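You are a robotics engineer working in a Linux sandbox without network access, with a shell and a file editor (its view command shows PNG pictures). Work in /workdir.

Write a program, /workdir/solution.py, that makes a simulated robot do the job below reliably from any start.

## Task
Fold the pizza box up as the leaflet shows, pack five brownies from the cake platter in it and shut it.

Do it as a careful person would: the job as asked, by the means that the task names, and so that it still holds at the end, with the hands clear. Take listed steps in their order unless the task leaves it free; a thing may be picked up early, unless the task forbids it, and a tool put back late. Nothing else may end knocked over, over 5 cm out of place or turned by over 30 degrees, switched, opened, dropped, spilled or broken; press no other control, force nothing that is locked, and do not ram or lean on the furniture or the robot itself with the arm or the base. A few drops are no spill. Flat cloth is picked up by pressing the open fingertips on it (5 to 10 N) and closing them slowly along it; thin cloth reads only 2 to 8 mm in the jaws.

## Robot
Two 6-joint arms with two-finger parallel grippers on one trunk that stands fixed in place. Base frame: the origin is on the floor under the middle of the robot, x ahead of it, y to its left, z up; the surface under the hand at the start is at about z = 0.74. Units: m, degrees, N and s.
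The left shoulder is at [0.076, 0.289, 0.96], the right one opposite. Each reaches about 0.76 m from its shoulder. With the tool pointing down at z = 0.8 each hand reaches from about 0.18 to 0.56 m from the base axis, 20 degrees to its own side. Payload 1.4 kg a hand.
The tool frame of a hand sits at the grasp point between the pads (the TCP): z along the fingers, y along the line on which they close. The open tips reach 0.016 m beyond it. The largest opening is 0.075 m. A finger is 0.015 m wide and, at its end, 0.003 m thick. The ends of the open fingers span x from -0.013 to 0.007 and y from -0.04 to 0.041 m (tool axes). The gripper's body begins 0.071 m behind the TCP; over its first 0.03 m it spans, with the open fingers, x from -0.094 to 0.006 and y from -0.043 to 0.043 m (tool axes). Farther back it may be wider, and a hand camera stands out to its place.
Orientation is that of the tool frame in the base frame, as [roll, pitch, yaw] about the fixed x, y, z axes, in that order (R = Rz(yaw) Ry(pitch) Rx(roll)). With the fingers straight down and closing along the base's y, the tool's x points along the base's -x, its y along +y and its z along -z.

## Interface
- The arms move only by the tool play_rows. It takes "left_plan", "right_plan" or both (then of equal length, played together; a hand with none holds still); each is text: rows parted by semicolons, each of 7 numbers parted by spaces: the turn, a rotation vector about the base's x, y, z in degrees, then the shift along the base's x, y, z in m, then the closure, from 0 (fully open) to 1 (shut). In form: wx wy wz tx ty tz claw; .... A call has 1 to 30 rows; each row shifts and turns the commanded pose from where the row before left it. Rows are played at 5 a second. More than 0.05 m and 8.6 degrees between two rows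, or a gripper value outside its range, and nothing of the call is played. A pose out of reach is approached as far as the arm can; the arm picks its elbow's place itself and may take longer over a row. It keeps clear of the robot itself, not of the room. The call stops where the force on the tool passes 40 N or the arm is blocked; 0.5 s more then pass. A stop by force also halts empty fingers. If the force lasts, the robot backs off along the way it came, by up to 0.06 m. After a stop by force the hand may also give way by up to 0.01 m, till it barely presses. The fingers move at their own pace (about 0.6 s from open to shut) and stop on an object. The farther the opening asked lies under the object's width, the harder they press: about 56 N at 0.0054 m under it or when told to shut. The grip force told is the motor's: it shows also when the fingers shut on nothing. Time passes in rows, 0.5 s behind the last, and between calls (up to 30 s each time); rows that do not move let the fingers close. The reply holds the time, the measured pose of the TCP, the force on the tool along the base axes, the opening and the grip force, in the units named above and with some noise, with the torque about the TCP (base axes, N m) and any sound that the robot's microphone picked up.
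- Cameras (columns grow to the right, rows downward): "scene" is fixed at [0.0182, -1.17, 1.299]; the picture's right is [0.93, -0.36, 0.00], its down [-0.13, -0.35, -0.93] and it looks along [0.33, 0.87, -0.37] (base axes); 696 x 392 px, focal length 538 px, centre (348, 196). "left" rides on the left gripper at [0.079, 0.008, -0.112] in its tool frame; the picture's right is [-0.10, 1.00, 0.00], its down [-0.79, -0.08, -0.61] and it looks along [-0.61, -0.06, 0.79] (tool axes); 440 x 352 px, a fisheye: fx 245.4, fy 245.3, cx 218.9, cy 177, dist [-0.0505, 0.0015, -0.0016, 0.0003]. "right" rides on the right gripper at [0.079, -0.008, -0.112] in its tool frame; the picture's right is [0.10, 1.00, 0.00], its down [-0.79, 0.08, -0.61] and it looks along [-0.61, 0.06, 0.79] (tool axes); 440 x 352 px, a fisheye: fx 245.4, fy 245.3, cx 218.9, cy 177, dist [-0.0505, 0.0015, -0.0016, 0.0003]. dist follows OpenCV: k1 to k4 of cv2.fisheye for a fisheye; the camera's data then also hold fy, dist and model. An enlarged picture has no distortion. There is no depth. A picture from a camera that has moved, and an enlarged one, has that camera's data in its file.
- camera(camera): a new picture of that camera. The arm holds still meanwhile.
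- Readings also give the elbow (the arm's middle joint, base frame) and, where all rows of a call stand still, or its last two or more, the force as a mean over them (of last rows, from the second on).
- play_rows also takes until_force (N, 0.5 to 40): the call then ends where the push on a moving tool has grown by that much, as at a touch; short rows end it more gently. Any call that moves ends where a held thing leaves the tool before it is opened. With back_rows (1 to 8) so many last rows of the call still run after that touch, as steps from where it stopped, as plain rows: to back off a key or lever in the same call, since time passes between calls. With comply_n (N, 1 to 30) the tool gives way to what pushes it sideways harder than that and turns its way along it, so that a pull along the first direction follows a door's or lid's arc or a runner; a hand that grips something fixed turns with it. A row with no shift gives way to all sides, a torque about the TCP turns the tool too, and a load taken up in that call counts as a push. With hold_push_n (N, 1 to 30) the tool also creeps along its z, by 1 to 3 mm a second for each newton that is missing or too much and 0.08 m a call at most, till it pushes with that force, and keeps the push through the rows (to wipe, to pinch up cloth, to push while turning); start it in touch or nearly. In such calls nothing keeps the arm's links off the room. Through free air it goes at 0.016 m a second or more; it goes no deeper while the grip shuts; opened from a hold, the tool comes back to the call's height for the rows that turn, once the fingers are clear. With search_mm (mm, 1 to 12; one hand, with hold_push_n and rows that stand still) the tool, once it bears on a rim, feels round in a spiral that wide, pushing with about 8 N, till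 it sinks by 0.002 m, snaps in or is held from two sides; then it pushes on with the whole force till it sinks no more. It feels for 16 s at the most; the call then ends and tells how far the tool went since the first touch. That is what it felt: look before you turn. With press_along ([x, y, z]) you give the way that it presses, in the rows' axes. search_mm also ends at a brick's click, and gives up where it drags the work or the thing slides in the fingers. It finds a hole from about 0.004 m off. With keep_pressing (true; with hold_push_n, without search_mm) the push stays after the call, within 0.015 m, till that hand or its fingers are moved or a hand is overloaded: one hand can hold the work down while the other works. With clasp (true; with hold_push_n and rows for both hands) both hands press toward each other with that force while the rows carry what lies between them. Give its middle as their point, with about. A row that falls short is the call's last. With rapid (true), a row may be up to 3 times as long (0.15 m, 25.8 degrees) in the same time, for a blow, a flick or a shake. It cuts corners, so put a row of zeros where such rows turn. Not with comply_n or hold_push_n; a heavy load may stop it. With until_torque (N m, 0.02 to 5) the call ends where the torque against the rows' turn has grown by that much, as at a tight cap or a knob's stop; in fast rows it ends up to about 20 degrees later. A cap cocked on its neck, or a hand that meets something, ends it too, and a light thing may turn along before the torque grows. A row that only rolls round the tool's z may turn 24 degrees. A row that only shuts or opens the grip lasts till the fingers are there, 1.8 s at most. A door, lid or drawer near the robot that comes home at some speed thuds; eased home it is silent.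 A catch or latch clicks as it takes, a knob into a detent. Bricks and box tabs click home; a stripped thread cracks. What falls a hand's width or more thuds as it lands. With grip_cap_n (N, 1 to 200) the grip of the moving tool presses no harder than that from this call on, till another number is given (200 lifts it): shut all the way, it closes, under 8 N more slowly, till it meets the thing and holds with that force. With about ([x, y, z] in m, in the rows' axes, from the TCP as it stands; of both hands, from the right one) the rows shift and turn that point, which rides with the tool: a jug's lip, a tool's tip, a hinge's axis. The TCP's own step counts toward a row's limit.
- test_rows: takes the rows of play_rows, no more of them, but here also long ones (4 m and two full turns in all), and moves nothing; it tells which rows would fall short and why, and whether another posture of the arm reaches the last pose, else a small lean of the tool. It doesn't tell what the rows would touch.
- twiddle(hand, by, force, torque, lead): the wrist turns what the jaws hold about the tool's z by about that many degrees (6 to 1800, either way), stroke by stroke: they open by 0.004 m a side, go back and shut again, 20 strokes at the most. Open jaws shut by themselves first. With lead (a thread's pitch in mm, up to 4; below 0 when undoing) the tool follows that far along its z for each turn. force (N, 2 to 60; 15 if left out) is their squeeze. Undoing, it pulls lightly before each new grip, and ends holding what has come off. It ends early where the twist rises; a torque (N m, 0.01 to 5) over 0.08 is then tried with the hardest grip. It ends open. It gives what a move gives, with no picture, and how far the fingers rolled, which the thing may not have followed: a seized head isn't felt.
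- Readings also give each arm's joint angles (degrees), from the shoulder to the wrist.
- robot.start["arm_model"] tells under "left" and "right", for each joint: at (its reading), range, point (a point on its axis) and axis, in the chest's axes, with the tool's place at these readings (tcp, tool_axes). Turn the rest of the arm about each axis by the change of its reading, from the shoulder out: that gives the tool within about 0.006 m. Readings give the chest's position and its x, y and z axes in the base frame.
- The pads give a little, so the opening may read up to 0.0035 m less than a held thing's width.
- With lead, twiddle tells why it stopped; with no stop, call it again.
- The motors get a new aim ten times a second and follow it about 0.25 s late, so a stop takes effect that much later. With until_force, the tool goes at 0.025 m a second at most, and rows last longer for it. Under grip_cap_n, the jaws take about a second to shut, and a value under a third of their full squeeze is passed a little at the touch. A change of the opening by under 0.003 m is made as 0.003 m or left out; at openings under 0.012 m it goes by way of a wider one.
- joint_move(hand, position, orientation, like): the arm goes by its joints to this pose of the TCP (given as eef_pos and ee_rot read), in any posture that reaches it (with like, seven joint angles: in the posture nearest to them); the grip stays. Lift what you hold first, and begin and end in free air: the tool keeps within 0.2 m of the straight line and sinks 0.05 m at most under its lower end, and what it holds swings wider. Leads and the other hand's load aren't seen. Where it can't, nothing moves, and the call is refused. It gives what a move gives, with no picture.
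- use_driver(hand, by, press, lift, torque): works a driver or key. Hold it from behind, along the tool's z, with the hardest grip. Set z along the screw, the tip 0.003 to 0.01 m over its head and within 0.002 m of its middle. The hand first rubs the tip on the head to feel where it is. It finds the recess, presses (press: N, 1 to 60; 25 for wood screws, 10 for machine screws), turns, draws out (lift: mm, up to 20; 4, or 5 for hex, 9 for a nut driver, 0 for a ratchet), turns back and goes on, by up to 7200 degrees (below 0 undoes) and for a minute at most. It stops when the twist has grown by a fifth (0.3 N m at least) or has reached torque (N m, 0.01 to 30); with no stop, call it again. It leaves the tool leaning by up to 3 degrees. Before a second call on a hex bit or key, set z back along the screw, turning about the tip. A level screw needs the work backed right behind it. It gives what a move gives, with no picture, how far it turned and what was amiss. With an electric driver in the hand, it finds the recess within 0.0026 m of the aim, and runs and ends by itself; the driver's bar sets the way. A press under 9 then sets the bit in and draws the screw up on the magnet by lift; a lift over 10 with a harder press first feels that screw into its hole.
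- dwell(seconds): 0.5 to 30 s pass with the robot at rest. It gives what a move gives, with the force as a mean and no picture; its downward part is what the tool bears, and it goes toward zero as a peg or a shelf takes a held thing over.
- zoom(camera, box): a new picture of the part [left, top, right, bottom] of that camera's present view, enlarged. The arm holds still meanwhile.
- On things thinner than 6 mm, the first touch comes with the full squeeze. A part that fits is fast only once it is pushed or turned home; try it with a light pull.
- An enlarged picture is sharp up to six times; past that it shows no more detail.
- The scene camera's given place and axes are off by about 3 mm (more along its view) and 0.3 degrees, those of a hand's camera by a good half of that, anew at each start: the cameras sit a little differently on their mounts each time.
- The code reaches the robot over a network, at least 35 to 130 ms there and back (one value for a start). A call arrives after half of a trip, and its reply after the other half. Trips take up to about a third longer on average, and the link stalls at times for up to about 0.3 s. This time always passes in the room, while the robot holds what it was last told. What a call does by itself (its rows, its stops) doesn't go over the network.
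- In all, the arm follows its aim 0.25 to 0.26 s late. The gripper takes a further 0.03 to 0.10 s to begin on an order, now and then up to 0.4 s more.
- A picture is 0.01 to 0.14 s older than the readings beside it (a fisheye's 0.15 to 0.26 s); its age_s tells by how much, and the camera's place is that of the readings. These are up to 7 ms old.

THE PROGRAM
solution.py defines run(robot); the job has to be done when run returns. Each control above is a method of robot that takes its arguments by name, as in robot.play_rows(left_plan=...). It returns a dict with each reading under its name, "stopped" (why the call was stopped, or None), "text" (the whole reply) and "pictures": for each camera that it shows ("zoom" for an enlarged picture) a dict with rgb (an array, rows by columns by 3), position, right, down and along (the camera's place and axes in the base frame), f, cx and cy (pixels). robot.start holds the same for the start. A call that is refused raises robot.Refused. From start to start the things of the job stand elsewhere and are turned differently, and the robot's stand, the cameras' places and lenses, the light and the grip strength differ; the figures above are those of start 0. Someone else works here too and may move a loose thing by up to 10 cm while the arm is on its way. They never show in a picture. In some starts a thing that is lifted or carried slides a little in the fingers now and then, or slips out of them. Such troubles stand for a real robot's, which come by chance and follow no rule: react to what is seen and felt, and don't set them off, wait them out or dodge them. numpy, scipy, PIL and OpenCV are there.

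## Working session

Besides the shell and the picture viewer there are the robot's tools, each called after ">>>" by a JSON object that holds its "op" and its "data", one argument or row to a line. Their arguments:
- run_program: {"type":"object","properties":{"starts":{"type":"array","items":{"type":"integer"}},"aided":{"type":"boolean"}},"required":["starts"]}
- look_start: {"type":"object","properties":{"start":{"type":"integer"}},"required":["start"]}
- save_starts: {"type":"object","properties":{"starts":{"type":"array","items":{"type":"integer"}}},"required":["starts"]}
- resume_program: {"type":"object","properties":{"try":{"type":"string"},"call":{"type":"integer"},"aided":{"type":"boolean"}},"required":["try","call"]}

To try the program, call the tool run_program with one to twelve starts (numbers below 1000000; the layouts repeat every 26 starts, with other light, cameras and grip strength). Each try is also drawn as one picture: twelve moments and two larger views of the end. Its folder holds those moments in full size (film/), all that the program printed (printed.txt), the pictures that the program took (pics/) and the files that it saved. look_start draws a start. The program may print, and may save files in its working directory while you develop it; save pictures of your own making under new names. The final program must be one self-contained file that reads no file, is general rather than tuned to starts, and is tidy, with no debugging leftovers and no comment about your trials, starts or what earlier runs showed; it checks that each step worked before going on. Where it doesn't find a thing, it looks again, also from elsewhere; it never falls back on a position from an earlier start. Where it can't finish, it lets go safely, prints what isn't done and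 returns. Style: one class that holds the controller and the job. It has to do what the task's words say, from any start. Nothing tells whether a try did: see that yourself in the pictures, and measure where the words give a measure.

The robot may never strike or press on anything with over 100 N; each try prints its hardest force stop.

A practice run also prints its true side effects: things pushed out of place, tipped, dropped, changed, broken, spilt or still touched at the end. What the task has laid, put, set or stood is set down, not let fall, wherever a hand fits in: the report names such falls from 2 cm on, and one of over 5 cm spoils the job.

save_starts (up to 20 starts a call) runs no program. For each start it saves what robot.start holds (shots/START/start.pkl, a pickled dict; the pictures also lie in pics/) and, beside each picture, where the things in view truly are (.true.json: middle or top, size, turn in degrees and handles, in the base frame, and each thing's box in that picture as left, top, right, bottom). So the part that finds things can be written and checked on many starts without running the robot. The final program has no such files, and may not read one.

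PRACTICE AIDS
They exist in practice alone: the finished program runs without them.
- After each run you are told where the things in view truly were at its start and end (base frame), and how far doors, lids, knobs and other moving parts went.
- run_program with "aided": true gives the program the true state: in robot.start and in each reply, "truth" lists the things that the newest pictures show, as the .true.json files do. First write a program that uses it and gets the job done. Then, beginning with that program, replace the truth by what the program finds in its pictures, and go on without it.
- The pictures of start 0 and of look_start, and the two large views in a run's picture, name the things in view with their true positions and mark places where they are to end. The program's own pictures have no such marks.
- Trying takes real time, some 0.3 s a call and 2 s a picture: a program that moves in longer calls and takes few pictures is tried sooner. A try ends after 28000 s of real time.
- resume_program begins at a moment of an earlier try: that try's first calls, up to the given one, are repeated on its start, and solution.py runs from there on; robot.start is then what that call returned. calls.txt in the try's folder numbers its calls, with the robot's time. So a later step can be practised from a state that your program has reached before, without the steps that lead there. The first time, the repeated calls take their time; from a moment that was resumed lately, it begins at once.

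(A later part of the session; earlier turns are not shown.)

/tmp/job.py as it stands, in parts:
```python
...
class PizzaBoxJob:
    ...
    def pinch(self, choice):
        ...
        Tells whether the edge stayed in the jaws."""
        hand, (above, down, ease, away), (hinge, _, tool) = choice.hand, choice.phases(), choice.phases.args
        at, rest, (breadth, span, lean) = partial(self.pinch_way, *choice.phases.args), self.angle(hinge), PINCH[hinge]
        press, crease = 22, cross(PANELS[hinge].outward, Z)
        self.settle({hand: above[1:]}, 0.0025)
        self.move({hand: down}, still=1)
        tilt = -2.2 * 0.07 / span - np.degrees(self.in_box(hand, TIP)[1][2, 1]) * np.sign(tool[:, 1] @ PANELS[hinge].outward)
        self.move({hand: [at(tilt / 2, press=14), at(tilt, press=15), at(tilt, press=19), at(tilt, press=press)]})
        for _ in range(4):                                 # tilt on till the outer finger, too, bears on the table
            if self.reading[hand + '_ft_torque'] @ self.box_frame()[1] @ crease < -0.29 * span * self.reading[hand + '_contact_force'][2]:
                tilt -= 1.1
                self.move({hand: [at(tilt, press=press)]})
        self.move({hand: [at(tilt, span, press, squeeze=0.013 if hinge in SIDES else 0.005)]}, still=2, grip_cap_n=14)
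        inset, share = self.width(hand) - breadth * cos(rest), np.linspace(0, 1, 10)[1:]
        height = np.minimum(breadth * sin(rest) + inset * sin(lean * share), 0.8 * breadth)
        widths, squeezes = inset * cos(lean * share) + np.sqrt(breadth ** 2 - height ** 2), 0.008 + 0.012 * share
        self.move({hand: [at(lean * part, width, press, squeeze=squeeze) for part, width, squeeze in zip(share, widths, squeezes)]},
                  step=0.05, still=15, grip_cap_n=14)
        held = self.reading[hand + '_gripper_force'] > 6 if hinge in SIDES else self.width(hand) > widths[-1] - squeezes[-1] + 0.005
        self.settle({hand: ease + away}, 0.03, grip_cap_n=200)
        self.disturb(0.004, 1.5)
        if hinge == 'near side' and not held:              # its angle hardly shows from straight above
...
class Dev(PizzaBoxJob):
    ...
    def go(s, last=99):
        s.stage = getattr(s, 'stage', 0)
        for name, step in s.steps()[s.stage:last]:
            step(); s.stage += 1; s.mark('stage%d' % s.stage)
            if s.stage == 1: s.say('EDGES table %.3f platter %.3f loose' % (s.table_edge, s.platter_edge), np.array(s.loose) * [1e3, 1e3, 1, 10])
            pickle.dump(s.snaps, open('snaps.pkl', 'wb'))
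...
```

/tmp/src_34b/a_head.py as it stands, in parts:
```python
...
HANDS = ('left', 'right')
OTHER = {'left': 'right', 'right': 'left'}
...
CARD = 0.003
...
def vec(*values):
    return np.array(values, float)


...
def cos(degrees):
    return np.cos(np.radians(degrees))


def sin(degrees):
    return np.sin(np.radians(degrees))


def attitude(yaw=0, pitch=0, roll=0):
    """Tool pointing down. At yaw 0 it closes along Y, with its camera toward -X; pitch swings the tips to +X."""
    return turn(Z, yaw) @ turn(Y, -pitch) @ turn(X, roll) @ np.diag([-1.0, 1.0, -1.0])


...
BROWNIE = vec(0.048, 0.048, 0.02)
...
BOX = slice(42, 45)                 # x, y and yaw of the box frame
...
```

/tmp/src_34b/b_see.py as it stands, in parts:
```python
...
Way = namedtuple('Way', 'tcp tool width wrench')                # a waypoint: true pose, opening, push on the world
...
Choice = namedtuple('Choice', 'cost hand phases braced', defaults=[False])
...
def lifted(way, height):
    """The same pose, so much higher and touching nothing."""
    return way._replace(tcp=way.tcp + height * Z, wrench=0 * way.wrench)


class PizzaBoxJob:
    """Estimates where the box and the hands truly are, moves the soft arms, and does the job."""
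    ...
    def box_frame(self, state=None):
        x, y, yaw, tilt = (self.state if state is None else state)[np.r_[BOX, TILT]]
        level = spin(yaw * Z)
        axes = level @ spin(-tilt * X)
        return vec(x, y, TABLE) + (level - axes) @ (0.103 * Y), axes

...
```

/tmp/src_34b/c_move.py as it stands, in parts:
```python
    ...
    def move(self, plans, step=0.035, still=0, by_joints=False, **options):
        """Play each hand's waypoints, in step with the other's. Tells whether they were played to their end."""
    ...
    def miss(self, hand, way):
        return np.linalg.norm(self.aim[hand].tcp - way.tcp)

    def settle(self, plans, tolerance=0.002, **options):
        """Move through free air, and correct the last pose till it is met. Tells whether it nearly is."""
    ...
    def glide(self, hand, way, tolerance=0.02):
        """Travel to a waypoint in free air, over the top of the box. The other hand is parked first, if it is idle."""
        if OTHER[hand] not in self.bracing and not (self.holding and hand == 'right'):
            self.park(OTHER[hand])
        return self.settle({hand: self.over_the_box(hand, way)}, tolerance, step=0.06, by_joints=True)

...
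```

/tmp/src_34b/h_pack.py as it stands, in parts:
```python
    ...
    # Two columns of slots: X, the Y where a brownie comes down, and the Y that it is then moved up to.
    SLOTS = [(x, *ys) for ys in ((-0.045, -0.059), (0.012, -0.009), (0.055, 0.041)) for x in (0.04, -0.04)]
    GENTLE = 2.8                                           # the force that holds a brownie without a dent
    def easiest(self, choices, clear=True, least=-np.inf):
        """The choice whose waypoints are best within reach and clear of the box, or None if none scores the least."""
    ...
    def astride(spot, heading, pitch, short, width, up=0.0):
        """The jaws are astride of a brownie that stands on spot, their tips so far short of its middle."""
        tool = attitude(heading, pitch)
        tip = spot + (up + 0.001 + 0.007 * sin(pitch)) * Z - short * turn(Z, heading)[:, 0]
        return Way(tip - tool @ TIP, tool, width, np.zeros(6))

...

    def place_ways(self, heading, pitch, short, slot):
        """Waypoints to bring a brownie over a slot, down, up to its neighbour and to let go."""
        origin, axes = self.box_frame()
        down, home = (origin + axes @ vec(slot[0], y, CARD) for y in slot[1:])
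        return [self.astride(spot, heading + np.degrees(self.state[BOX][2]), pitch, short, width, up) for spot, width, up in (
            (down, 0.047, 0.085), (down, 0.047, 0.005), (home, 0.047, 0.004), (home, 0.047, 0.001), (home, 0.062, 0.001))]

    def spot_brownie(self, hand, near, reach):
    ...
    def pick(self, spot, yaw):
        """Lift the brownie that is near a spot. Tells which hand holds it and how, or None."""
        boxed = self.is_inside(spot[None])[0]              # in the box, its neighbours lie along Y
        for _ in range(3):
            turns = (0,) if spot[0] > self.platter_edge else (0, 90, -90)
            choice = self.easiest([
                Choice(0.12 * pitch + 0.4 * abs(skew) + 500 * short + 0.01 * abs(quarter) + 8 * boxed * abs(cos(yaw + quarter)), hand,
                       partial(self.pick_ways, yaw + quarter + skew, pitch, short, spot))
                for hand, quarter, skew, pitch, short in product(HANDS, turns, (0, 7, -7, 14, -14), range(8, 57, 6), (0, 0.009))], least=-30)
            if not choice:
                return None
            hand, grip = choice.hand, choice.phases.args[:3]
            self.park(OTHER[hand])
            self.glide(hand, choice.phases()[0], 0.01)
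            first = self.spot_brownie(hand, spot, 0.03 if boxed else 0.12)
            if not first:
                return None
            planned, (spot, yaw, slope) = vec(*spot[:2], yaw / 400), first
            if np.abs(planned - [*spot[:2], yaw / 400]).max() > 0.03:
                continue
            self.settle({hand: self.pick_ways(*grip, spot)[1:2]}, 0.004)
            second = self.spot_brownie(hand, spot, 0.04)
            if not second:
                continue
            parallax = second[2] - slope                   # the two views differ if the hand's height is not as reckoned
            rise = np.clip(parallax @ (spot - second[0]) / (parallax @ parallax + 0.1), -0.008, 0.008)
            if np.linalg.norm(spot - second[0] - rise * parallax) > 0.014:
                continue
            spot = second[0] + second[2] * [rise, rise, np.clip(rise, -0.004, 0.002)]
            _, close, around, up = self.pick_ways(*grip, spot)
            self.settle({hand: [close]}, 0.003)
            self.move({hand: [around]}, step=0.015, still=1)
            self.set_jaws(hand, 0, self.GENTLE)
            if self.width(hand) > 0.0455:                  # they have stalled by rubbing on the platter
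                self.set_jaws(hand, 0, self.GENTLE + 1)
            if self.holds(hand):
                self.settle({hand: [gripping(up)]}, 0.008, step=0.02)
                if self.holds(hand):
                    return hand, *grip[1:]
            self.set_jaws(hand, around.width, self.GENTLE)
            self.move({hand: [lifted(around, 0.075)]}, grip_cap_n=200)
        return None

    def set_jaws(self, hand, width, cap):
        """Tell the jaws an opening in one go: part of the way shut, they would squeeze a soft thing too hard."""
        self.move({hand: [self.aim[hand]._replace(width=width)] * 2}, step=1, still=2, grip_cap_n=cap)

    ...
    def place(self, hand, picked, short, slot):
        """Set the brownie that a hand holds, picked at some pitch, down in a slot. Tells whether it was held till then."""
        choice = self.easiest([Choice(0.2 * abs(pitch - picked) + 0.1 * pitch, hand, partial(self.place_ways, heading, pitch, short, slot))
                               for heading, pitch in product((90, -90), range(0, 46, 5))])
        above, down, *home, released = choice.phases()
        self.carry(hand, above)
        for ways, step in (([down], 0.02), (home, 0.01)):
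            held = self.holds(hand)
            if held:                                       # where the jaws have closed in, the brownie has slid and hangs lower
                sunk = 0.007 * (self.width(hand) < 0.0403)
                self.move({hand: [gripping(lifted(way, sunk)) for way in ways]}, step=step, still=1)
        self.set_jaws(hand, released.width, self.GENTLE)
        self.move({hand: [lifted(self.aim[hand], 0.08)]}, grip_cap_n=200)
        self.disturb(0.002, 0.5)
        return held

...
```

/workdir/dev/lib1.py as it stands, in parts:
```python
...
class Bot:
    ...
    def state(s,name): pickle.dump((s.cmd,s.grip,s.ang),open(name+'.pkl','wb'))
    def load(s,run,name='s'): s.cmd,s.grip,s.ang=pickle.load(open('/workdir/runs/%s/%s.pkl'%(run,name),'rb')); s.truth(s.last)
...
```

```bash
cd /workdir; cat src/c_move.py; sed -n 25,60p src/b_see.py
```

```text
    def snap(self, hand):
        """A picture from a hand's camera, without its colour cast: the gripper's body, at the bottom, is grey."""
        picture = self.robot.camera(camera=hand)['pictures'][hand]
        grey = picture['rgb'][300:, 170:280].mean((0, 1))
        return {**picture, 'rgb': develop(picture['rgb'], self.gain.setdefault(hand, grey.mean() / grey))}

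    def balance(self, hand, picture):
        """Set the colours of a hand's camera so that the table round the flat blank is grey and the blank as light as usual."""
        view = self.from_above(hand, self.without_gripper(hand, picture), CARD, self.state[BOX][:2] - (0.15, 0.42), (60, 140), 0.005)
        _, warmth, light = colour_planes(view)
        card, table = view[(warmth > 0.17) & (light > 2 * DARK)], view[(warmth < 0.13) & (light > DARK)]
        if min(len(card), len(table)) > 300:
            tint = TABLE_TINT / np.median(table, 0)
            self.gain[hand] *= tint / tint[1] * CARD_GREEN / np.median(card[:, 1])

    def overhead(self, hand, x, y, height, yaw, pitch):
        """Take a hand to a view of the table; y and yaw are given as for the left hand."""
        self.glide(hand, Way(vec(x, y * SIDE[hand], TABLE + height), attitude(yaw * SIDE[hand], pitch), OPEN, np.zeros(6)))

    def look(self, hand):
        """Find the box from where the hand is, or else from farther off."""
        for view in (None, (0.28, 0.1, 0.22, 0, -6), (0.3, 0.25, 0.23, -40, -3), (0.3, 0, 0.2, -20, 0), (0.4, 0.2, 0.2, -70, 0)):
            if view:
                self.let_go()
                self.overhead(hand, *view)
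            picture = self.snap(hand)
            if self.observe(hand, picture):
                return picture
        raise GiveUp('the box is not to be seen')

    # ------------------------------------------------------------ what the arms can reach

    def way(self, point, tool, width, tip=TIP, force=NONE, at=None):
        """A waypoint, given in the box frame: the tool's point tip is there, and pushes with force (or at does)."""
        origin, axes = self.box_frame()
        tool = axes @ tool
        arm, force = np.broadcast_arrays(tool @ (tip if at is None else at), force @ axes.T)
        return Way(origin + point @ axes.T - tool @ tip, tool, width, np.concatenate([force, cross(arm, force)], -1))

    def carried(self, way, place):
        """The waypoint as it would be if the box stood at this place (x, y, yaw)."""
        swing = spin((place[..., 2:] - self.state[BOX][2]) * Z)
        return Way(place * [1, 1, 0] + TABLE * Z + apply(swing, way.tcp - self.box_frame()[0]), swing @ way.tool, way.width,
                   np.concatenate([apply(swing, way.wrench[..., :3]), apply(swing, way.wrench[..., 3:])], -1))

    def motor_angles(self, hand, way):
        """The joints' readings at a waypoint, how far the command must lie beyond them, and the reach to spare."""
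        errors = self.state[ARM[hand]]
        q, spare = inverse(self.root[hand] + errors[12:15], way.tcp, way.tool)
        jacobian, weight = forward(self.root[hand], q)[2:4]
        give = apply(undo(jacobian), way.wrench) / STIFFNESS
        strain = np.linalg.norm(apply(jacobian[..., :3, :], give), axis=-1)
        give = give * (MOST_STRAIN / np.maximum(strain, MOST_STRAIN))[..., None]
        return q - errors[:6] - errors[6:12] * weight + FLEX * give, give, np.minimum(spare - 0.004, 0.4 * (0.125 - strain))

    def margin(self, hand, way):
        """How far a waypoint is within the arm's limits, in degrees of its joints or in mm."""
        q, give, spare = self.motor_angles(hand, way)
        tcp, tool, *_, forearm = forward(self.root[hand], q + give)
        hull = tcp[..., None, :] + HULL @ undo(tool)
        ledge = (outside(hull, *LEDGE) - LEDGE_GAP - 0.012 * (np.abs(hull[..., 1]) > 0.22)).min(-1)
        ledge = np.minimum(ledge, outside(hull - self.root[hand], *COLUMN).min(-1) - LEDGE_GAP)
        for points, gap in ((hull, 0.046), (forearm, 0.09)):
            ledge = np.minimum(ledge, np.linalg.norm(points[..., :2] - POLE, axis=-1).min(-1) - gap)
        joints = [np.minimum(a - JOINT_RANGE[:, 0], JOINT_RANGE[:, 1] - a).min(-1) for a in (q, q + give)]
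        elbow = np.minimum(q, q + give)[..., 2] - ELBOW_BEND - np.radians(self.least_bend[hand])
        return np.minimum(1000 * np.minimum(spare, ledge - self.shy[hand]), np.degrees(np.min([elbow, *joints], 0)))

    def leeway(self, way, points):
        """The gap in mm between a hand at a waypoint and points that are given in the box frame."""
        origin, axes = self.box_frame()
        local = (origin + np.r_[points, [-Z]] @ axes.T - way.tcp[..., None, :]) @ way.tool
        body = np.minimum(outside(local, vec(-0.044, 0, -0.13), vec(0.05, 0.06, 0.07)),
                          outside(local, vec(0.05, 0, -0.125), vec(0.05, 0.02, 0.025)))
        local[..., 1] = np.abs(np.abs(local[..., 1]) - np.asarray(way.width)[..., None] / 2)
        normals, distances = finger_faces(0)
        return 1000 * np.minimum((local @ normals.T - distances).max(-1), body).min(-1)

    # ------------------------------------------------------------ moving the arms

    def rebase(self, hand, width, stopped=False):
        """Take the arm's present pose as the start of its next move. After a stop the robot does so, too."""
        q = inverse(self.root[hand], *self.read_pose(hand))[0]
        lag = 0 * q if stopped else inverse(self.root[hand], *self.command[hand])[0] - q
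        self.lag[hand] = np.clip(lag, -2.5 * FRICTION_LAG, 2.5 * FRICTION_LAG)
        self.joints[hand], self.command[hand] = q, forward(self.root[hand], q + self.lag[hand])[:2]
        self.aim[hand] = Way(*self.true_pose(hand), width, np.zeros(6))

    def row_count(self, hand, way, step, by_joints):
        ends = sum(self.motor_angles(hand, stack([self.aim[hand], way]))[:2])
        tcp, tool = forward(self.root[hand], ends)[:2]
        swing = np.abs(ends[1] - ends[0]).max() / 0.23 if by_joints else np.linalg.norm(rotvec_of(tool[1] @ tool[0].T)) / 0.115
        return int(max(np.linalg.norm(tcp[1] - tcp[0]) / step, abs(way.width - self.aim[hand].width) / step, swing)) + 1

    def row(self, hand, way, share, by_joints):
        """The row that goes on to this share of the leg to a waypoint. It allows for the joints' give and friction."""
        partway = between(self.aim[hand], way, share)
        if by_joints:
            first, last = sum(self.motor_angles(hand, stack([self.aim[hand], way]))[:2])
            q, give = first + (last - first) * (1 - np.cos(np.pi * share) + 2 * share) / 4, 0
        else:
            q, give, _ = self.motor_angles(hand, partway)
        lag, change = self.lag[hand], q - self.joints[hand]
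        most = np.maximum(FRICTION_LAG, np.abs(lag) - 0.2 * np.abs(change))
        self.lag[hand] = np.clip(lag + 6 * change, -np.where(lag < 0, most, FRICTION_LAG), np.where(lag > 0, most, FRICTION_LAG))
        (from_tcp, from_tool), (tcp, tool) = self.command[hand], forward(self.root[hand], q + give + self.lag[hand])[:2]
        self.joints[hand], self.command[hand] = q, (tcp, tool)
        return np.r_[np.degrees(rotvec_of(tool @ from_tool.T)), tcp - from_tcp, np.clip(1 - partway.width / OPEN, 0, 1)]

    def move(self, plans, step=0.035, still=0, by_joints=False, **options):
        """Play each hand's waypoints, in step with the other's. Tells whether they were played to their end."""
        rows, legs = [], []
        last = max(map(len, plans.values())) - 1
        for leg in range(last + 1):
            ends = {hand: ways[min(leg, len(ways) - 1)] for hand, ways in plans.items()}
            count = max(self.row_count(hand, end, step, by_joints) for hand, end in ends.items())
            easing = [count - 0.25] * bool(still and leg == last)
            for share in np.r_[1:count, easing, count] / count:
                row = np.array([self.row(hand, end, share, by_joints) for hand, end in ends.items()])
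                size = max(np.linalg.norm(row[:, :3], axis=1).max() / 8.5, np.linalg.norm(row[:, 3:6], axis=1).max() / 0.049)
                parts = int(size / (3 if by_joints else 1)) + 1
                rows += [row / ([parts] * 6 + [1])] * parts
                legs += [leg] * parts
            self.aim.update(ends)
        rows = np.array(rows + [rows[-1] * ([0] * 6 + [1])] * still)
        if still:                                          # the fingers answer sooner than the arm
            rows[1:, :, 6] = rows[:-1, :, 6].copy()
        for first in range(0, len(rows), 30):
            texts = {hand + '_plan': ';'.join(' '.join('%.5f' % value for value in row) for row in rows[first:first + 30, number])
                     for number, hand in enumerate(plans)}
            self.reading = self.robot.play_rows(**texts, **options, **({'rapid': True} if by_joints else {}))
            self.clicks += self.reading['text'].count('click')
            stopped, short = self.reading['stopped'], re.search(r'out of reach[^(]*\(row (\d+)', self.reading['text'])
            if stopped:
                self.recover(plans)
                for hand in plans:                         # an arm that stalls in free air, stretched out, is kept more bent
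                    if by_joints and 'blocked;' in stopped and self.joints[hand][2] < 1:
                        self.least_bend[hand] = 18
                slipped = re.search(r'row (\d+).*held thing left', stopped)
                leg = legs[min(first + int(slipped.group(1)), len(legs)) - 1] if slipped else None
                return bool(slipped) and self.move({hand: ways[min(leg, len(ways) - 1):] for hand, ways in plans.items()},
                                                   step, still, by_joints, **options)
            if short:
                for number, hand in enumerate(plans):
                    self.take_back(hand, rows[first + int(short.group(1)) - 1:, number])
                return False
        return True

    def take_back(self, hand, rows):
        """Strike from the record of a hand's command the rows that were not played: all but a part of the first."""
        told = re.search(hand + r' hand out of reach(.*?)short by ([\d.]+) m and ([\d.]+) deg', self.reading['text'])
        lacking = np.hypot(float(told.group(2)), 0.002 * float(told.group(3))) if told else 0
        rows[0] *= lacking / max(np.linalg.norm(rows[0, :6] * np.repeat([0.002, 1], 3)), lacking, 1e-6)
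        self.shy[hand] = min(self.shy[hand] + 0.001 * bool(told and 'meet the robot' in told.group(1)), 0.006)
        (tcp, tool), held = self.command[hand], self.aim[hand]
        for row in rows[::-1]:
            tcp, tool = tcp - row[3:6], spin(-np.radians(row[:3])) @ tool
        self.rebase(hand, held.width)
        self.command[hand], self.aim[hand] = (tcp, tool), self.aim[hand]._replace(wrench=held.wrench)

    def recover(self, moved):
        """After a stop, go on from where the arms are, and press on the box again."""
        for hand in HANDS:
            held = self.aim[hand]
            self.rebase(hand, held.width, stopped=True)
            if hand in self.bracing and hand not in moved:
                self.move({hand: [held._replace(tcp=self.aim[hand].tcp)]})

    def miss(self, hand, way):
        return np.linalg.norm(self.aim[hand].tcp - way.tcp)

    def settle(self, plans, tolerance=0.002, **options):
        """Move through free air, and correct the last pose till it is met. Tells whether it nearly is."""
        for _ in range(3):
            if self.move(plans, still=1, **options):
                for hand, ways in plans.items():
                    self.rebase(hand, ways[-1].width)
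            miss = max(self.miss(hand, ways[-1]) for hand, ways in plans.items())
            if miss < tolerance:
                break
            plans, options = {hand: ways[-1:] for hand, ways in plans.items()}, {}
        return miss < max(tolerance, 0.005)

    def crease(self, hand, ways, step):
        """Bend a panel along waypoints and keep it bent till its crease has set, also if the arm is stopped on the way."""
        for _ in range(2):
            if self.move({hand: ways}, step, SET):
                return
            ways = ways[np.argmin([self.miss(hand, way) for way in ways]):]
        self.move({hand: [self.aim[hand]]}, still=SET)

    def glide(self, hand, way, tolerance=0.02):
        """Travel to a waypoint in free air, over the top of the box. The other hand is parked first, if it is idle."""
        if OTHER[hand] not in self.bracing and not (self.holding and hand == 'right'):
            self.park(OTHER[hand])
        return self.settle({hand: self.over_the_box(hand, way)}, tolerance, step=0.06, by_joints=True)

    def over_the_box(self, hand, way):
        height = TABLE + max(0.045 + self.rim()[:, 2].max(), 0.075)
        return [lifted(end, max(height - end.tcp[2], 0)) for end in (self.aim[hand], way) if end.tcp[2] < height - 0.01] + [way]

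    def park(self, hand):
        spot = Way(vec(0.3, 0.45 * SIDE[hand], TABLE + 0.24), attitude(), OPEN, np.zeros(6))
        if np.linalg.norm(self.aim[hand].tcp - spot.tcp) > 0.03:
            self.settle({hand: self.over_the_box(hand, spot)}, 0.03, step=0.06, by_joints=True)

def lifted(way, height):
    """The same pose, so much higher and touching nothing."""
    return way._replace(tcp=way.tcp + height * Z, wrench=0 * way.wrench)


class PizzaBoxJob:
    """Estimates where the box and the hands truly are, moves the soft arms, and does the job."""

    def __init__(self, robot):
        self.robot, self.reading = robot, robot.start
        self.root = {hand: vec(0.06, y, 0) + robot.start['chest position'] for hand, y in zip(HANDS, (0.3, -0.3))}
        self.state = np.zeros(TILT + 1)
        self.state[BOX] = 0.4, 0, 0
        self.spread = np.diag(np.r_[ARM_SPREAD, ARM_SPREAD, 0.2, 0.2, 0.5, [0.003] * len(HINGES), WOBBLE_SPREAD, 0] ** 2)
        self.sighted, self.loose, self.clicks, self.holding = set(), [], 0, False
        self.table_edge = self.platter_edge = None
        self.lag, self.shy = {hand: np.zeros(6) for hand in HANDS}, dict.fromkeys(HANDS, 0.003)
        self.least_bend = dict.fromkeys(HANDS, 8)
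        self.aim, self.command, self.joints, self.gain, self.bracing = {}, {}, {}, {}, set()
        for hand in HANDS:
            self.rebase(hand, self.width(hand), stopped=True)

    # ------------------------------------------------------------ where things are

    def width(self, hand):
        return self.reading[hand + '_grip_width']

    def read_pose(self, hand):
        return (np.array(self.reading[hand + '_eef_pos']),
                Rotation.from_euler('xyz', self.reading[hand + '_ee_rot'], degrees=True).as_matrix())

    def true_pose(self, hand, state=None, loaded=False):
        """The TCP's pose in the base frame, with the arm's errors taken out of the reading."""
        errors = (self.state if state is None else state)[ARM[hand]]
        q = inverse(self.root[hand], *self.read_pose(hand))[0]
```

```bash
cd /workdir; grep -n "^BROWNIE\|^PLATTER\|^TIP\|^def cos\|^def sin\|^def attitude" -A0 src/a_head.py; python3 - <<'E'
import re
def sub(path, old, new):
    s=open(path).read(); assert s.count(old)==1,(path,old,s.count(old)); open(path,'w').write(s.replace(old,new))
sub('src/b_see.py',"        self.least_bend = dict.fromkeys(HANDS, 8)\n","")
sub('src/b_see.py',"self.aim, self.command, self.joints, self.gain, self.bracing = {}, {}, {}, {}, set()","self.aim, self.command, self.joints, self.gain, self.bracing, self.stalled = {}, {}, {}, {}, set(), set()")
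sub('src/c_move.py',"np.radians(self.least_bend[hand])","np.radians(18 if hand in self.stalled else 8)")
sub('src/c_move.py',"self.least_bend[hand] = 18","self.stalled.add(hand)")
p='src/h_pack.py'
sub(p,"((-0.045, -0.059), (0.012, -0.009), (0.055, 0.041))","((-0.045, -0.057), (0.012, -0.005), (0.055, 0.046))")
sub(p,'''    def place_ways(self, heading, pitch, short, slot):
        """Waypoints to bring a brownie over a slot, down, up to its neighbour and to let go."""
        origin, axes = self.box_frame()
        down, home = (origin + axes @ vec(slot[0], y, CARD) for y in slot[1:])
        return [self.astride(spot, heading + np.degrees(self.state[BOX][2]), pitch, short, width, up) for spot, width, up in (
            (down, 0.047, 0.085), (down, 0.047, 0.005), (home, 0.047, 0.004), (home, 0.047, 0.001), (home, 0.062, 0.001))]
''','''    def place_ways(self, heading, pitch, picked, short, slot):
        """Waypoints to bring a brownie over a slot, down, up to its neighbour and to let go. The brownie tilts
        by as much as the hand's pitch differs from that at which it was picked; its lowest edge just clears the floor."""
        origin, axes = self.box_frame()
        heading, tilt = heading + np.degrees(self.state[BOX][2]), abs(pitch - picked)
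        level, tool = self.astride(-BROWNIE[2] / 2 * Z, heading, picked, short, 0), attitude(heading, pitch)
        grasp = tool @ level.tool.T @ level.tcp + (BROWNIE[2] * cos(tilt) + BROWNIE[0] * sin(tilt)) / 2 * Z
        down, home = (origin + axes @ vec(slot[0], y, CARD) + grasp for y in slot[1:])
        return [Way(spot + up * Z, tool, width, np.zeros(6)) for spot, width, up in (
            (down, 0.047, 0.085), (down, 0.047, 0.006), (home, 0.047, 0.005), (home, 0.047, 0.003), (home, 0.062, 0.003))]
''')
sub(p,'''        choice = self.easiest([Choice(0.2 * abs(pitch - picked) + 0.1 * pitch, hand, partial(self.place_ways, heading, pitch, short, slot))
                               for heading, pitch in product((90, -90), range(0, 46, 5))])
''','''        choice = self.easiest([
            Choice(0.2 * abs(pitch - picked) + 0.1 * pitch, hand, partial(self.place_ways, heading, pitch, picked, short, slot))
            for heading, pitch in product((90, -90), range(0, 46, 5))])
''')
sub(p,'''        for _ in range(3):
            turns = (0,) if spot[0] > self.platter_edge else (0, 90, -90)
            choice = self.easiest([
                Choice(0.12 * pitch + 0.4 * abs(skew) + 500 * short + 0.01 * abs(quarter) + 8 * boxed * abs(cos(yaw + quarter)), hand,
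                       partial(self.pick_ways, yaw + quarter + skew, pitch, short, spot))
''','''        for _ in range(4):
            turns, stalled = (0,) if spot[0] > self.platter_edge else (0, 90, -90), set(self.stalled)
            choice = self.easiest([
                Choice(0.12 * pitch + 0.4 * abs(skew) + 500 * short + 0.01 * abs(quarter) + 8 * boxed * abs(cos(yaw + quarter))
                       - 15 * (stalled == {OTHER[hand]}), hand, partial(self.pick_ways, yaw + quarter + skew, pitch, short, spot))
''')
sub(p,'''            self.glide(hand, choice.phases()[0], 0.01)
            first =''','''            self.glide(hand, choice.phases()[0], 0.01)
            if self.stalled != stalled:
                continue
            first =''')
sub(p,'''            self.settle({hand: [close]}, 0.003)
            self.move({hand: [around]}, step=0.015, still=1)
            self.set_jaws(hand, 0, self.GENTLE)
''','''            self.settle({hand: [close]}, 0.003)
            if self.miss(hand, close) < 0.015:
                self.move({hand: [around]}, step=0.015, still=1)
            if self.miss(hand, around) > 0.015:            # the arm doesn't follow, and the jaws would not be astride of it
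                self.stalled.add(hand)
                self.move({hand: [lifted(self.aim[hand], 0.06)]})
                continue
            self.set_jaws(hand, 0, self.GENTLE)
''')
E
grep -n "least_bend\|place_ways" src/*.py dev/wrap.py; dev/mk.sh /tmp/x5.py; python3 - <<'E'
import sys; sys.path.insert(0,'/tmp')
import job, numpy as np, pickle, glob
f=sorted(glob.glob('/workdir/shots/*/start.pkl'))[0]
class R: start=pickle.load(open(f,'rb'))
j=job.PizzaBoxJob(R)
s=j.SLOTS[0]
o,a=j.box_frame()
for p,pk in ((20,20),(10,31),(30,20)):
    w=j.place_ways(-90,p,pk,0.009,s)[3]
    old=j.astride(o+a@job.vec(s[0],s[2],job.CARD),-90,p,0.009,0.047,0.003)
    print(p,pk,np.round((w.tcp-old.tcp)*1000,1))
E
```

```text
25:TIP = np.array([-0.001, 0, 0.016])      # between the fingers' ends, in the tool frame
--
66:def cos(degrees):
--
70:def sin(degrees):
--
74:def attitude(yaw=0, pitch=0, roll=0):
--
372:BROWNIE = vec(0.048, 0.048, 0.02)
373:PLATTER = 0.007                     # how high the brownies lie on it
src/h_pack.py:30:    def place_ways(self, heading, pitch, picked, short, slot):
src/h_pack.py:137:            Choice(0.2 * abs(pitch - picked) + 0.1 * pitch, hand, partial(self.place_ways, heading, pitch, picked, short, slot))
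20 20 [ 0. -0. -0.]
10 31 [-0.   1.3 13.9]
30 20 [ 0.  -1.3  1.4]
```

>>> {"op": "run_program", "data": {
  "starts": [38,64,90,142,150,93,20,46,12,15,3,7],
  "aided": true
}}

```text
start 38: the program ran to its end; ended at 200 s after 135 calls; force stops 0; side effects: none; picture: runs/111_start38/film.png
truly, at the start (base frame, m): pizza box middle [0.377, 0.054, 0.741], turned -174.0 degrees; brownie middle [0.566, 0.21, 0.757], turned -87.0 degrees; pizza box inside top [0.377, 0.052, 0.743], turned -174.0 degrees; brownie middle [0.564, 0.132, 0.757], turned -92.0 degrees; brownie middle [0.566, -0.023, 0.757], turned -88.0 degrees; brownie middle [0.565, -0.1, 0.757], turned -87.0 degrees; brownie middle [0.565, 0.055, 0.757], turned -91.0 degrees; pizza box right back ear middle [0.268, -0.084, 0.741], turned to 0.0 degrees (shut 90.0, open 0.0); pizza box right lid wing middle [0.29, -0.209, 0.741], turned to 0.0 degrees (shut 90.0, open 0.0); pizza box back wall middle [0.389, -0.073, 0.741], turned to -0.0 degrees (shut 90.0, open 0.0); pizza box lid middle [0.401, -0.194, 0.741], turned to 0.0 degrees (shut 90.0, open 0.0); pizza box right side middle [0.255, 0.042, 0.741], turned to 0.0 degrees (shut 90.0, open 0.0); pizza box lid flap middle [0.413, -0.311, 0.741], turned to 0.0 degrees (shut 90.0, open 0.0); pizza box inner wall middle [0.359, 0.237, 0.741], turned to 0.0 degrees (shut 90.0, open 0.0); pizza box left back ear middle [0.511, -0.06, 0.741], turned to 0.0 degrees (shut 90.0, open 0.0); pizza box left lid wing middle [0.513, -0.187, 0.741], turned to 0.0 degrees (shut 90.0, open 0.0)
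truly, at the end (base frame, m): pizza box middle [0.378, 0.054, 0.741], turned -174.0 degrees; brownie middle [0.42, -0.017, 0.753], turned 7.0 degrees; pizza box inside top [0.378, 0.052, 0.743], turned -174.0 degrees; brownie middle [0.344, 0.006, 0.753], turned 5.0 degrees; brownie middle [0.414, 0.062, 0.753], turned -175.0 degrees; brownie middle [0.338, 0.056, 0.753], turned -177.0 degrees; brownie middle [0.417, 0.111, 0.753], turned -174.0 degrees; pizza box lid flap middle [0.413, -0.311, 0.741], turned to 0.0 degrees (shut 90.0, open 0.0); pizza box inner wall middle [0.36, 0.238, 0.742], turned to -0.0 degrees (shut 90.0, open 0.0); pizza box right lid wing middle [0.29, -0.208, 0.742], turned to 0.0 degrees (shut 90.0, open 0.0); pizza box wall top middle [0.362, 0.21, 0.742], turned to -0.0 degrees (shut 90.0, open 0.0); pizza box lid middle [0.402, -0.194, 0.742], turned to -0.0 degrees (shut 90.0, open 0.0); pizza box front wall middle [0.365, 0.181, 0.742], turned to 0.0 degrees (shut 90.0, open 0.0); pizza box right front ear middle [0.244, 0.169, 0.742], turned to 0.0 degrees (shut 90.0, open 0.0); pizza box left lid wing middle [0.514, -0.187, 0.742], turned to 0.0 degrees (shut 90.0, open 0.0); pizza box left front ear middle [0.487, 0.193, 0.742], turned to 0.0 degrees (shut 90.0, open 0.0)
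truly, parts that move: pizza box right back ear turns from 90 (shut) to 0 (open) degrees: 0 at the start, 0 to 0 on the way, 0 at the end; pizza box right lid wing turns from 90 (shut) to 0 (open) degrees: 0 at the start, 0 to 0 on the way, 0 at the end; pizza box back wall turns from 90 (shut) to 0 (open) degrees: -0 at the start, -0 to -0 on the way, 0 at the end; pizza box lid turns from 90 (shut) to 0 (open) degrees: 0 at the start, 0 to 0 on the way, -0 at the end; pizza box right side turns from 90 (shut) to 0 (open) degrees: 0 at the start, 0 to 0 on the way, 0 at the end; pizza box lid flap turns from 90 (shut) to 0 (open) degrees: 0 at the start, 0 to 0 on the way, 0 at the end; pizza box inner wall turns from 90 (shut) to 0 (open) degrees: 0 at the start, 0 to 0 on the way, -0 at the end; pizza box left back ear turns from 90 (shut) to 0 (open) degrees: 0 at the start, 0 to 0.1 on the way, 0.1 at the end
stage1 #17 t24; packed #133 t196; MARK stop #133 t196 ; MARK end #135 t200 ;

start 64: the program ran to its end; ended at 199 s after 129 calls; force stops 0; side effects: none; picture: runs/111_start64/film.png
truly, at the start (base frame, m): pizza box middle [0.377, 0.054, 0.741], turned -174.0 degrees; brownie middle [0.566, 0.21, 0.757], turned -87.0 degrees; pizza box inside top [0.377, 0.052, 0.743], turned -174.0 degrees; brownie middle [0.564, 0.133, 0.757], turned -92.0 degrees; brownie middle [0.566, -0.022, 0.757], turned -88.0 degrees; brownie middle [0.565, -0.1, 0.757], turned -87.0 degrees; brownie middle [0.565, 0.055, 0.757], turned -91.0 degrees; pizza box wall top middle [0.361, 0.209, 0.741], turned to -0.0 degrees (shut 90.0, open 0.0); pizza box inner wall middle [0.358, 0.238, 0.741], turned to 0.0 degrees (shut 90.0, open 0.0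); pizza box front wall middle [0.364, 0.181, 0.741], turned to -0.0 degrees (shut 90.0, open 0.0); pizza box right back ear middle [0.268, -0.084, 0.741], turned to 0.0 degrees (shut 90.0, open 0.0); pizza box back wall middle [0.389, -0.073, 0.741], turned to -0.0 degrees (shut 90.0, open 0.0); pizza box right front ear middle [0.243, 0.169, 0.741], turned to -0.0 degrees (shut 90.0, open 0.0); pizza box right lid wing middle [0.29, -0.209, 0.741], turned to 0.0 degrees (shut 90.0, open 0.0); pizza box lid middle [0.401, -0.194, 0.741], turned to 0.0 degrees (shut 90.0, open 0.0); pizza box left front ear middle [0.485, 0.193, 0.741], turned to -0.0 degrees (shut 90.0, open 0.0)
truly, at the end (base frame, m): pizza box middle [0.377, 0.054, 0.741], turned -174.0 degrees; brownie middle [0.421, 0.003, 0.753], turned 5.0 degrees; pizza box inside top [0.377, 0.052, 0.743], turned -174.0 degrees; brownie middle [0.34, -0.012, 0.753], turned 6.0 degrees; brownie middle [0.414, 0.062, 0.753], turned -174.0 degrees; brownie middle [0.337, 0.055, 0.753], turned -176.0 degrees; brownie middle [0.411, 0.11, 0.753], turned -174.0 degrees; pizza box lid flap middle [0.413, -0.311, 0.741], turned to 0.0 degrees (shut 90.0, open 0.0); pizza box inner wall middle [0.359, 0.238, 0.742], turned to -0.0 degrees (shut 90.0, open 0.0); pizza box right lid wing middle [0.29, -0.208, 0.742], turned to 0.0 degrees (shut 90.0, open 0.0); pizza box wall top middle [0.362, 0.209, 0.742], turned to -0.0 degrees (shut 90.0, open 0.0); pizza box lid middle [0.402, -0.194, 0.741], turned to -0.0 degrees (shut 90.0, open 0.0); pizza box front wall middle [0.365, 0.181, 0.742], turned to 0.0 degrees (shut 90.0, open 0.0); pizza box right front ear middle [0.243, 0.169, 0.742], turned to 0.0 degrees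 (shut 90.0, open 0.0); pizza box left lid wing middle [0.514, -0.186, 0.742], turned to 0.0 degrees (shut 90.0, open 0.0); pizza box left front ear middle [0.486, 0.193, 0.742], turned to 0.0 degrees (shut 90.0, open 0.0)
truly, parts that move: pizza box wall top turns from 90 (shut) to 0 (open) degrees: -0 at the start, -0 to -0 on the way, -0 at the end; pizza box inner wall turns from 90 (shut) to 0 (open) degrees: 0 at the start, 0 to 0 on the way, -0 at the end; pizza box front wall turns from 90 (shut) to 0 (open) degrees: -0 at the start, -0 to -0 on the way, 0 at the end; pizza box right back ear turns from 90 (shut) to 0 (open) degrees: 0 at the start, 0 to 0 on the way, 0 at the end; pizza box back wall turns from 90 (shut) to 0 (open) degrees: -0 at the start, -0 to -0 on the way, 0 at the end; pizza box right front ear turns from 90 (shut) to 0 (open) degrees: -0 at the start, -0 to -0 on the way, 0 at the end; pizza box right lid wing turns from 90 (shut) to 0 (open) degrees: 0 at the start, 0 to 0 on the way, 0 at the end; pizza box lid turns from 90 (shut) to 0 (open) degrees: 0 at the start, 0 to 0 on the way, -0 at the end
stage1 #17 t24; packed #127 t195; MARK stop #127 t195 ; MARK end #129 t199 ;

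start 90: the program ran to its end; ended at 205 s after 138 calls; force stops 2, the hardest at 40 N; side effects: none; picture: runs/111_start90/film.png
truly, at the start (base frame, m): pizza box middle [0.377, 0.054, 0.741], turned -174.0 degrees; brownie middle [0.566, 0.21, 0.757], turned -87.0 degrees; pizza box inside top [0.377, 0.052, 0.743], turned -174.0 degrees; brownie middle [0.564, 0.132, 0.757], turned -92.0 degrees; brownie middle [0.566, -0.023, 0.757], turned -88.0 degrees; brownie middle [0.565, -0.1, 0.757], turned -87.0 degrees; brownie middle [0.565, 0.055, 0.757], turned -91.0 degrees; pizza box wall top middle [0.361, 0.209, 0.741], turned to -0.0 degrees (shut 90.0, open 0.0); pizza box front wall middle [0.364, 0.18, 0.741], turned to -0.0 degrees (shut 90.0, open 0.0); pizza box inner wall middle [0.359, 0.237, 0.741], turned to 0.0 degrees (shut 90.0, open 0.0); pizza box right back ear middle [0.268, -0.084, 0.741], turned to 0.0 degrees (shut 90.0, open 0.0); pizza box right lid wing middle [0.29, -0.209, 0.741], turned to 0.0 degrees (shut 90.0, open 0.0); pizza box back wall middle [0.389, -0.073, 0.741], turned to -0.0 degrees (shut 90.0, open 0.0); pizza box right front ear middle [0.243, 0.169, 0.741], turned to -0.0 degrees (shut 90.0, open 0.0); pizza box lid middle [0.401, -0.194, 0.741], turned to 0.0 degrees (shut 90.0, open 0.0); pizza box left front ear middle [0.486, 0.193, 0.741], turned to -0.0 degrees (shut 90.0, open 0.0)
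truly, at the end (base frame, m): pizza box middle [0.378, 0.054, 0.741], turned -174.0 degrees; brownie middle [0.425, 0.005, 0.753], turned 6.0 degrees; pizza box inside top [0.378, 0.052, 0.743], turned -174.0 degrees; brownie middle [0.346, -0.015, 0.753], turned 6.0 degrees; brownie middle [0.416, 0.06, 0.753], turned -174.0 degrees; brownie middle [0.338, 0.055, 0.753], turned -177.0 degrees; brownie middle [0.416, 0.108, 0.753], turned -174.0 degrees; pizza box lid flap middle [0.413, -0.311, 0.741], turned to 0.0 degrees (shut 90.0, open 0.0); pizza box inner wall middle [0.36, 0.238, 0.742], turned to -0.0 degrees (shut 90.0, open 0.0); pizza box right lid wing middle [0.29, -0.209, 0.742], turned to 0.0 degrees (shut 90.0, open 0.0); pizza box wall top middle [0.362, 0.209, 0.742], turned to -0.0 degrees (shut 90.0, open 0.0); pizza box lid middle [0.402, -0.194, 0.741], turned to -0.0 degrees (shut 90.0, open 0.0); pizza box front wall middle [0.365, 0.181, 0.742], turned to 0.0 degrees (shut 90.0, open 0.0); pizza box right front ear middle [0.244, 0.169, 0.742], turned to 0.0 degrees (shut 90.0, open 0.0); pizza box left lid wing middle [0.514, -0.187, 0.742], turned to 0.0 degrees (shut 90.0, open 0.0); pizza box left front ear middle [0.487, 0.193, 0.742], turned to 0.0 degrees (shut 90.0, open 0.0)
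truly, parts that move: pizza box wall top turns from 90 (shut) to 0 (open) degrees: -0 at the start, -0 to -0 on the way, -0 at the end; pizza box front wall turns from 90 (shut) to 0 (open) degrees: -0 at the start, -0 to -0 on the way, 0 at the end; pizza box inner wall turns from 90 (shut) to 0 (open) degrees: 0 at the start, 0 to 0 on the way, -0 at the end; pizza box right back ear turns from 90 (shut) to 0 (open) degrees: 0 at the start, 0 to 0 on the way, 0 at the end; pizza box right lid wing turns from 90 (shut) to 0 (open) degrees: 0 at the start, 0 to 0 on the way, 0 at the end; pizza box back wall turns from 90 (shut) to 0 (open) degrees: -0 at the start, -0 to -0 on the way, 0 at the end; pizza box right front ear turns from 90 (shut) to 0 (open) degrees: -0 at the start, -0 to -0 on the way, 0 at the end; pizza box lid turns from 90 (shut) to 0 (open) degrees: 0 at the start, 0 to 0 on the way, -0 at the end
stage1 #17 t24; packed #136 t201; MARK stop #136 t201 ; MARK end #138 t205 ;

start 142: the program ran to its end; ended at 213 s after 140 calls; force stops 0; side effects: none; picture: runs/111_start142/film.png
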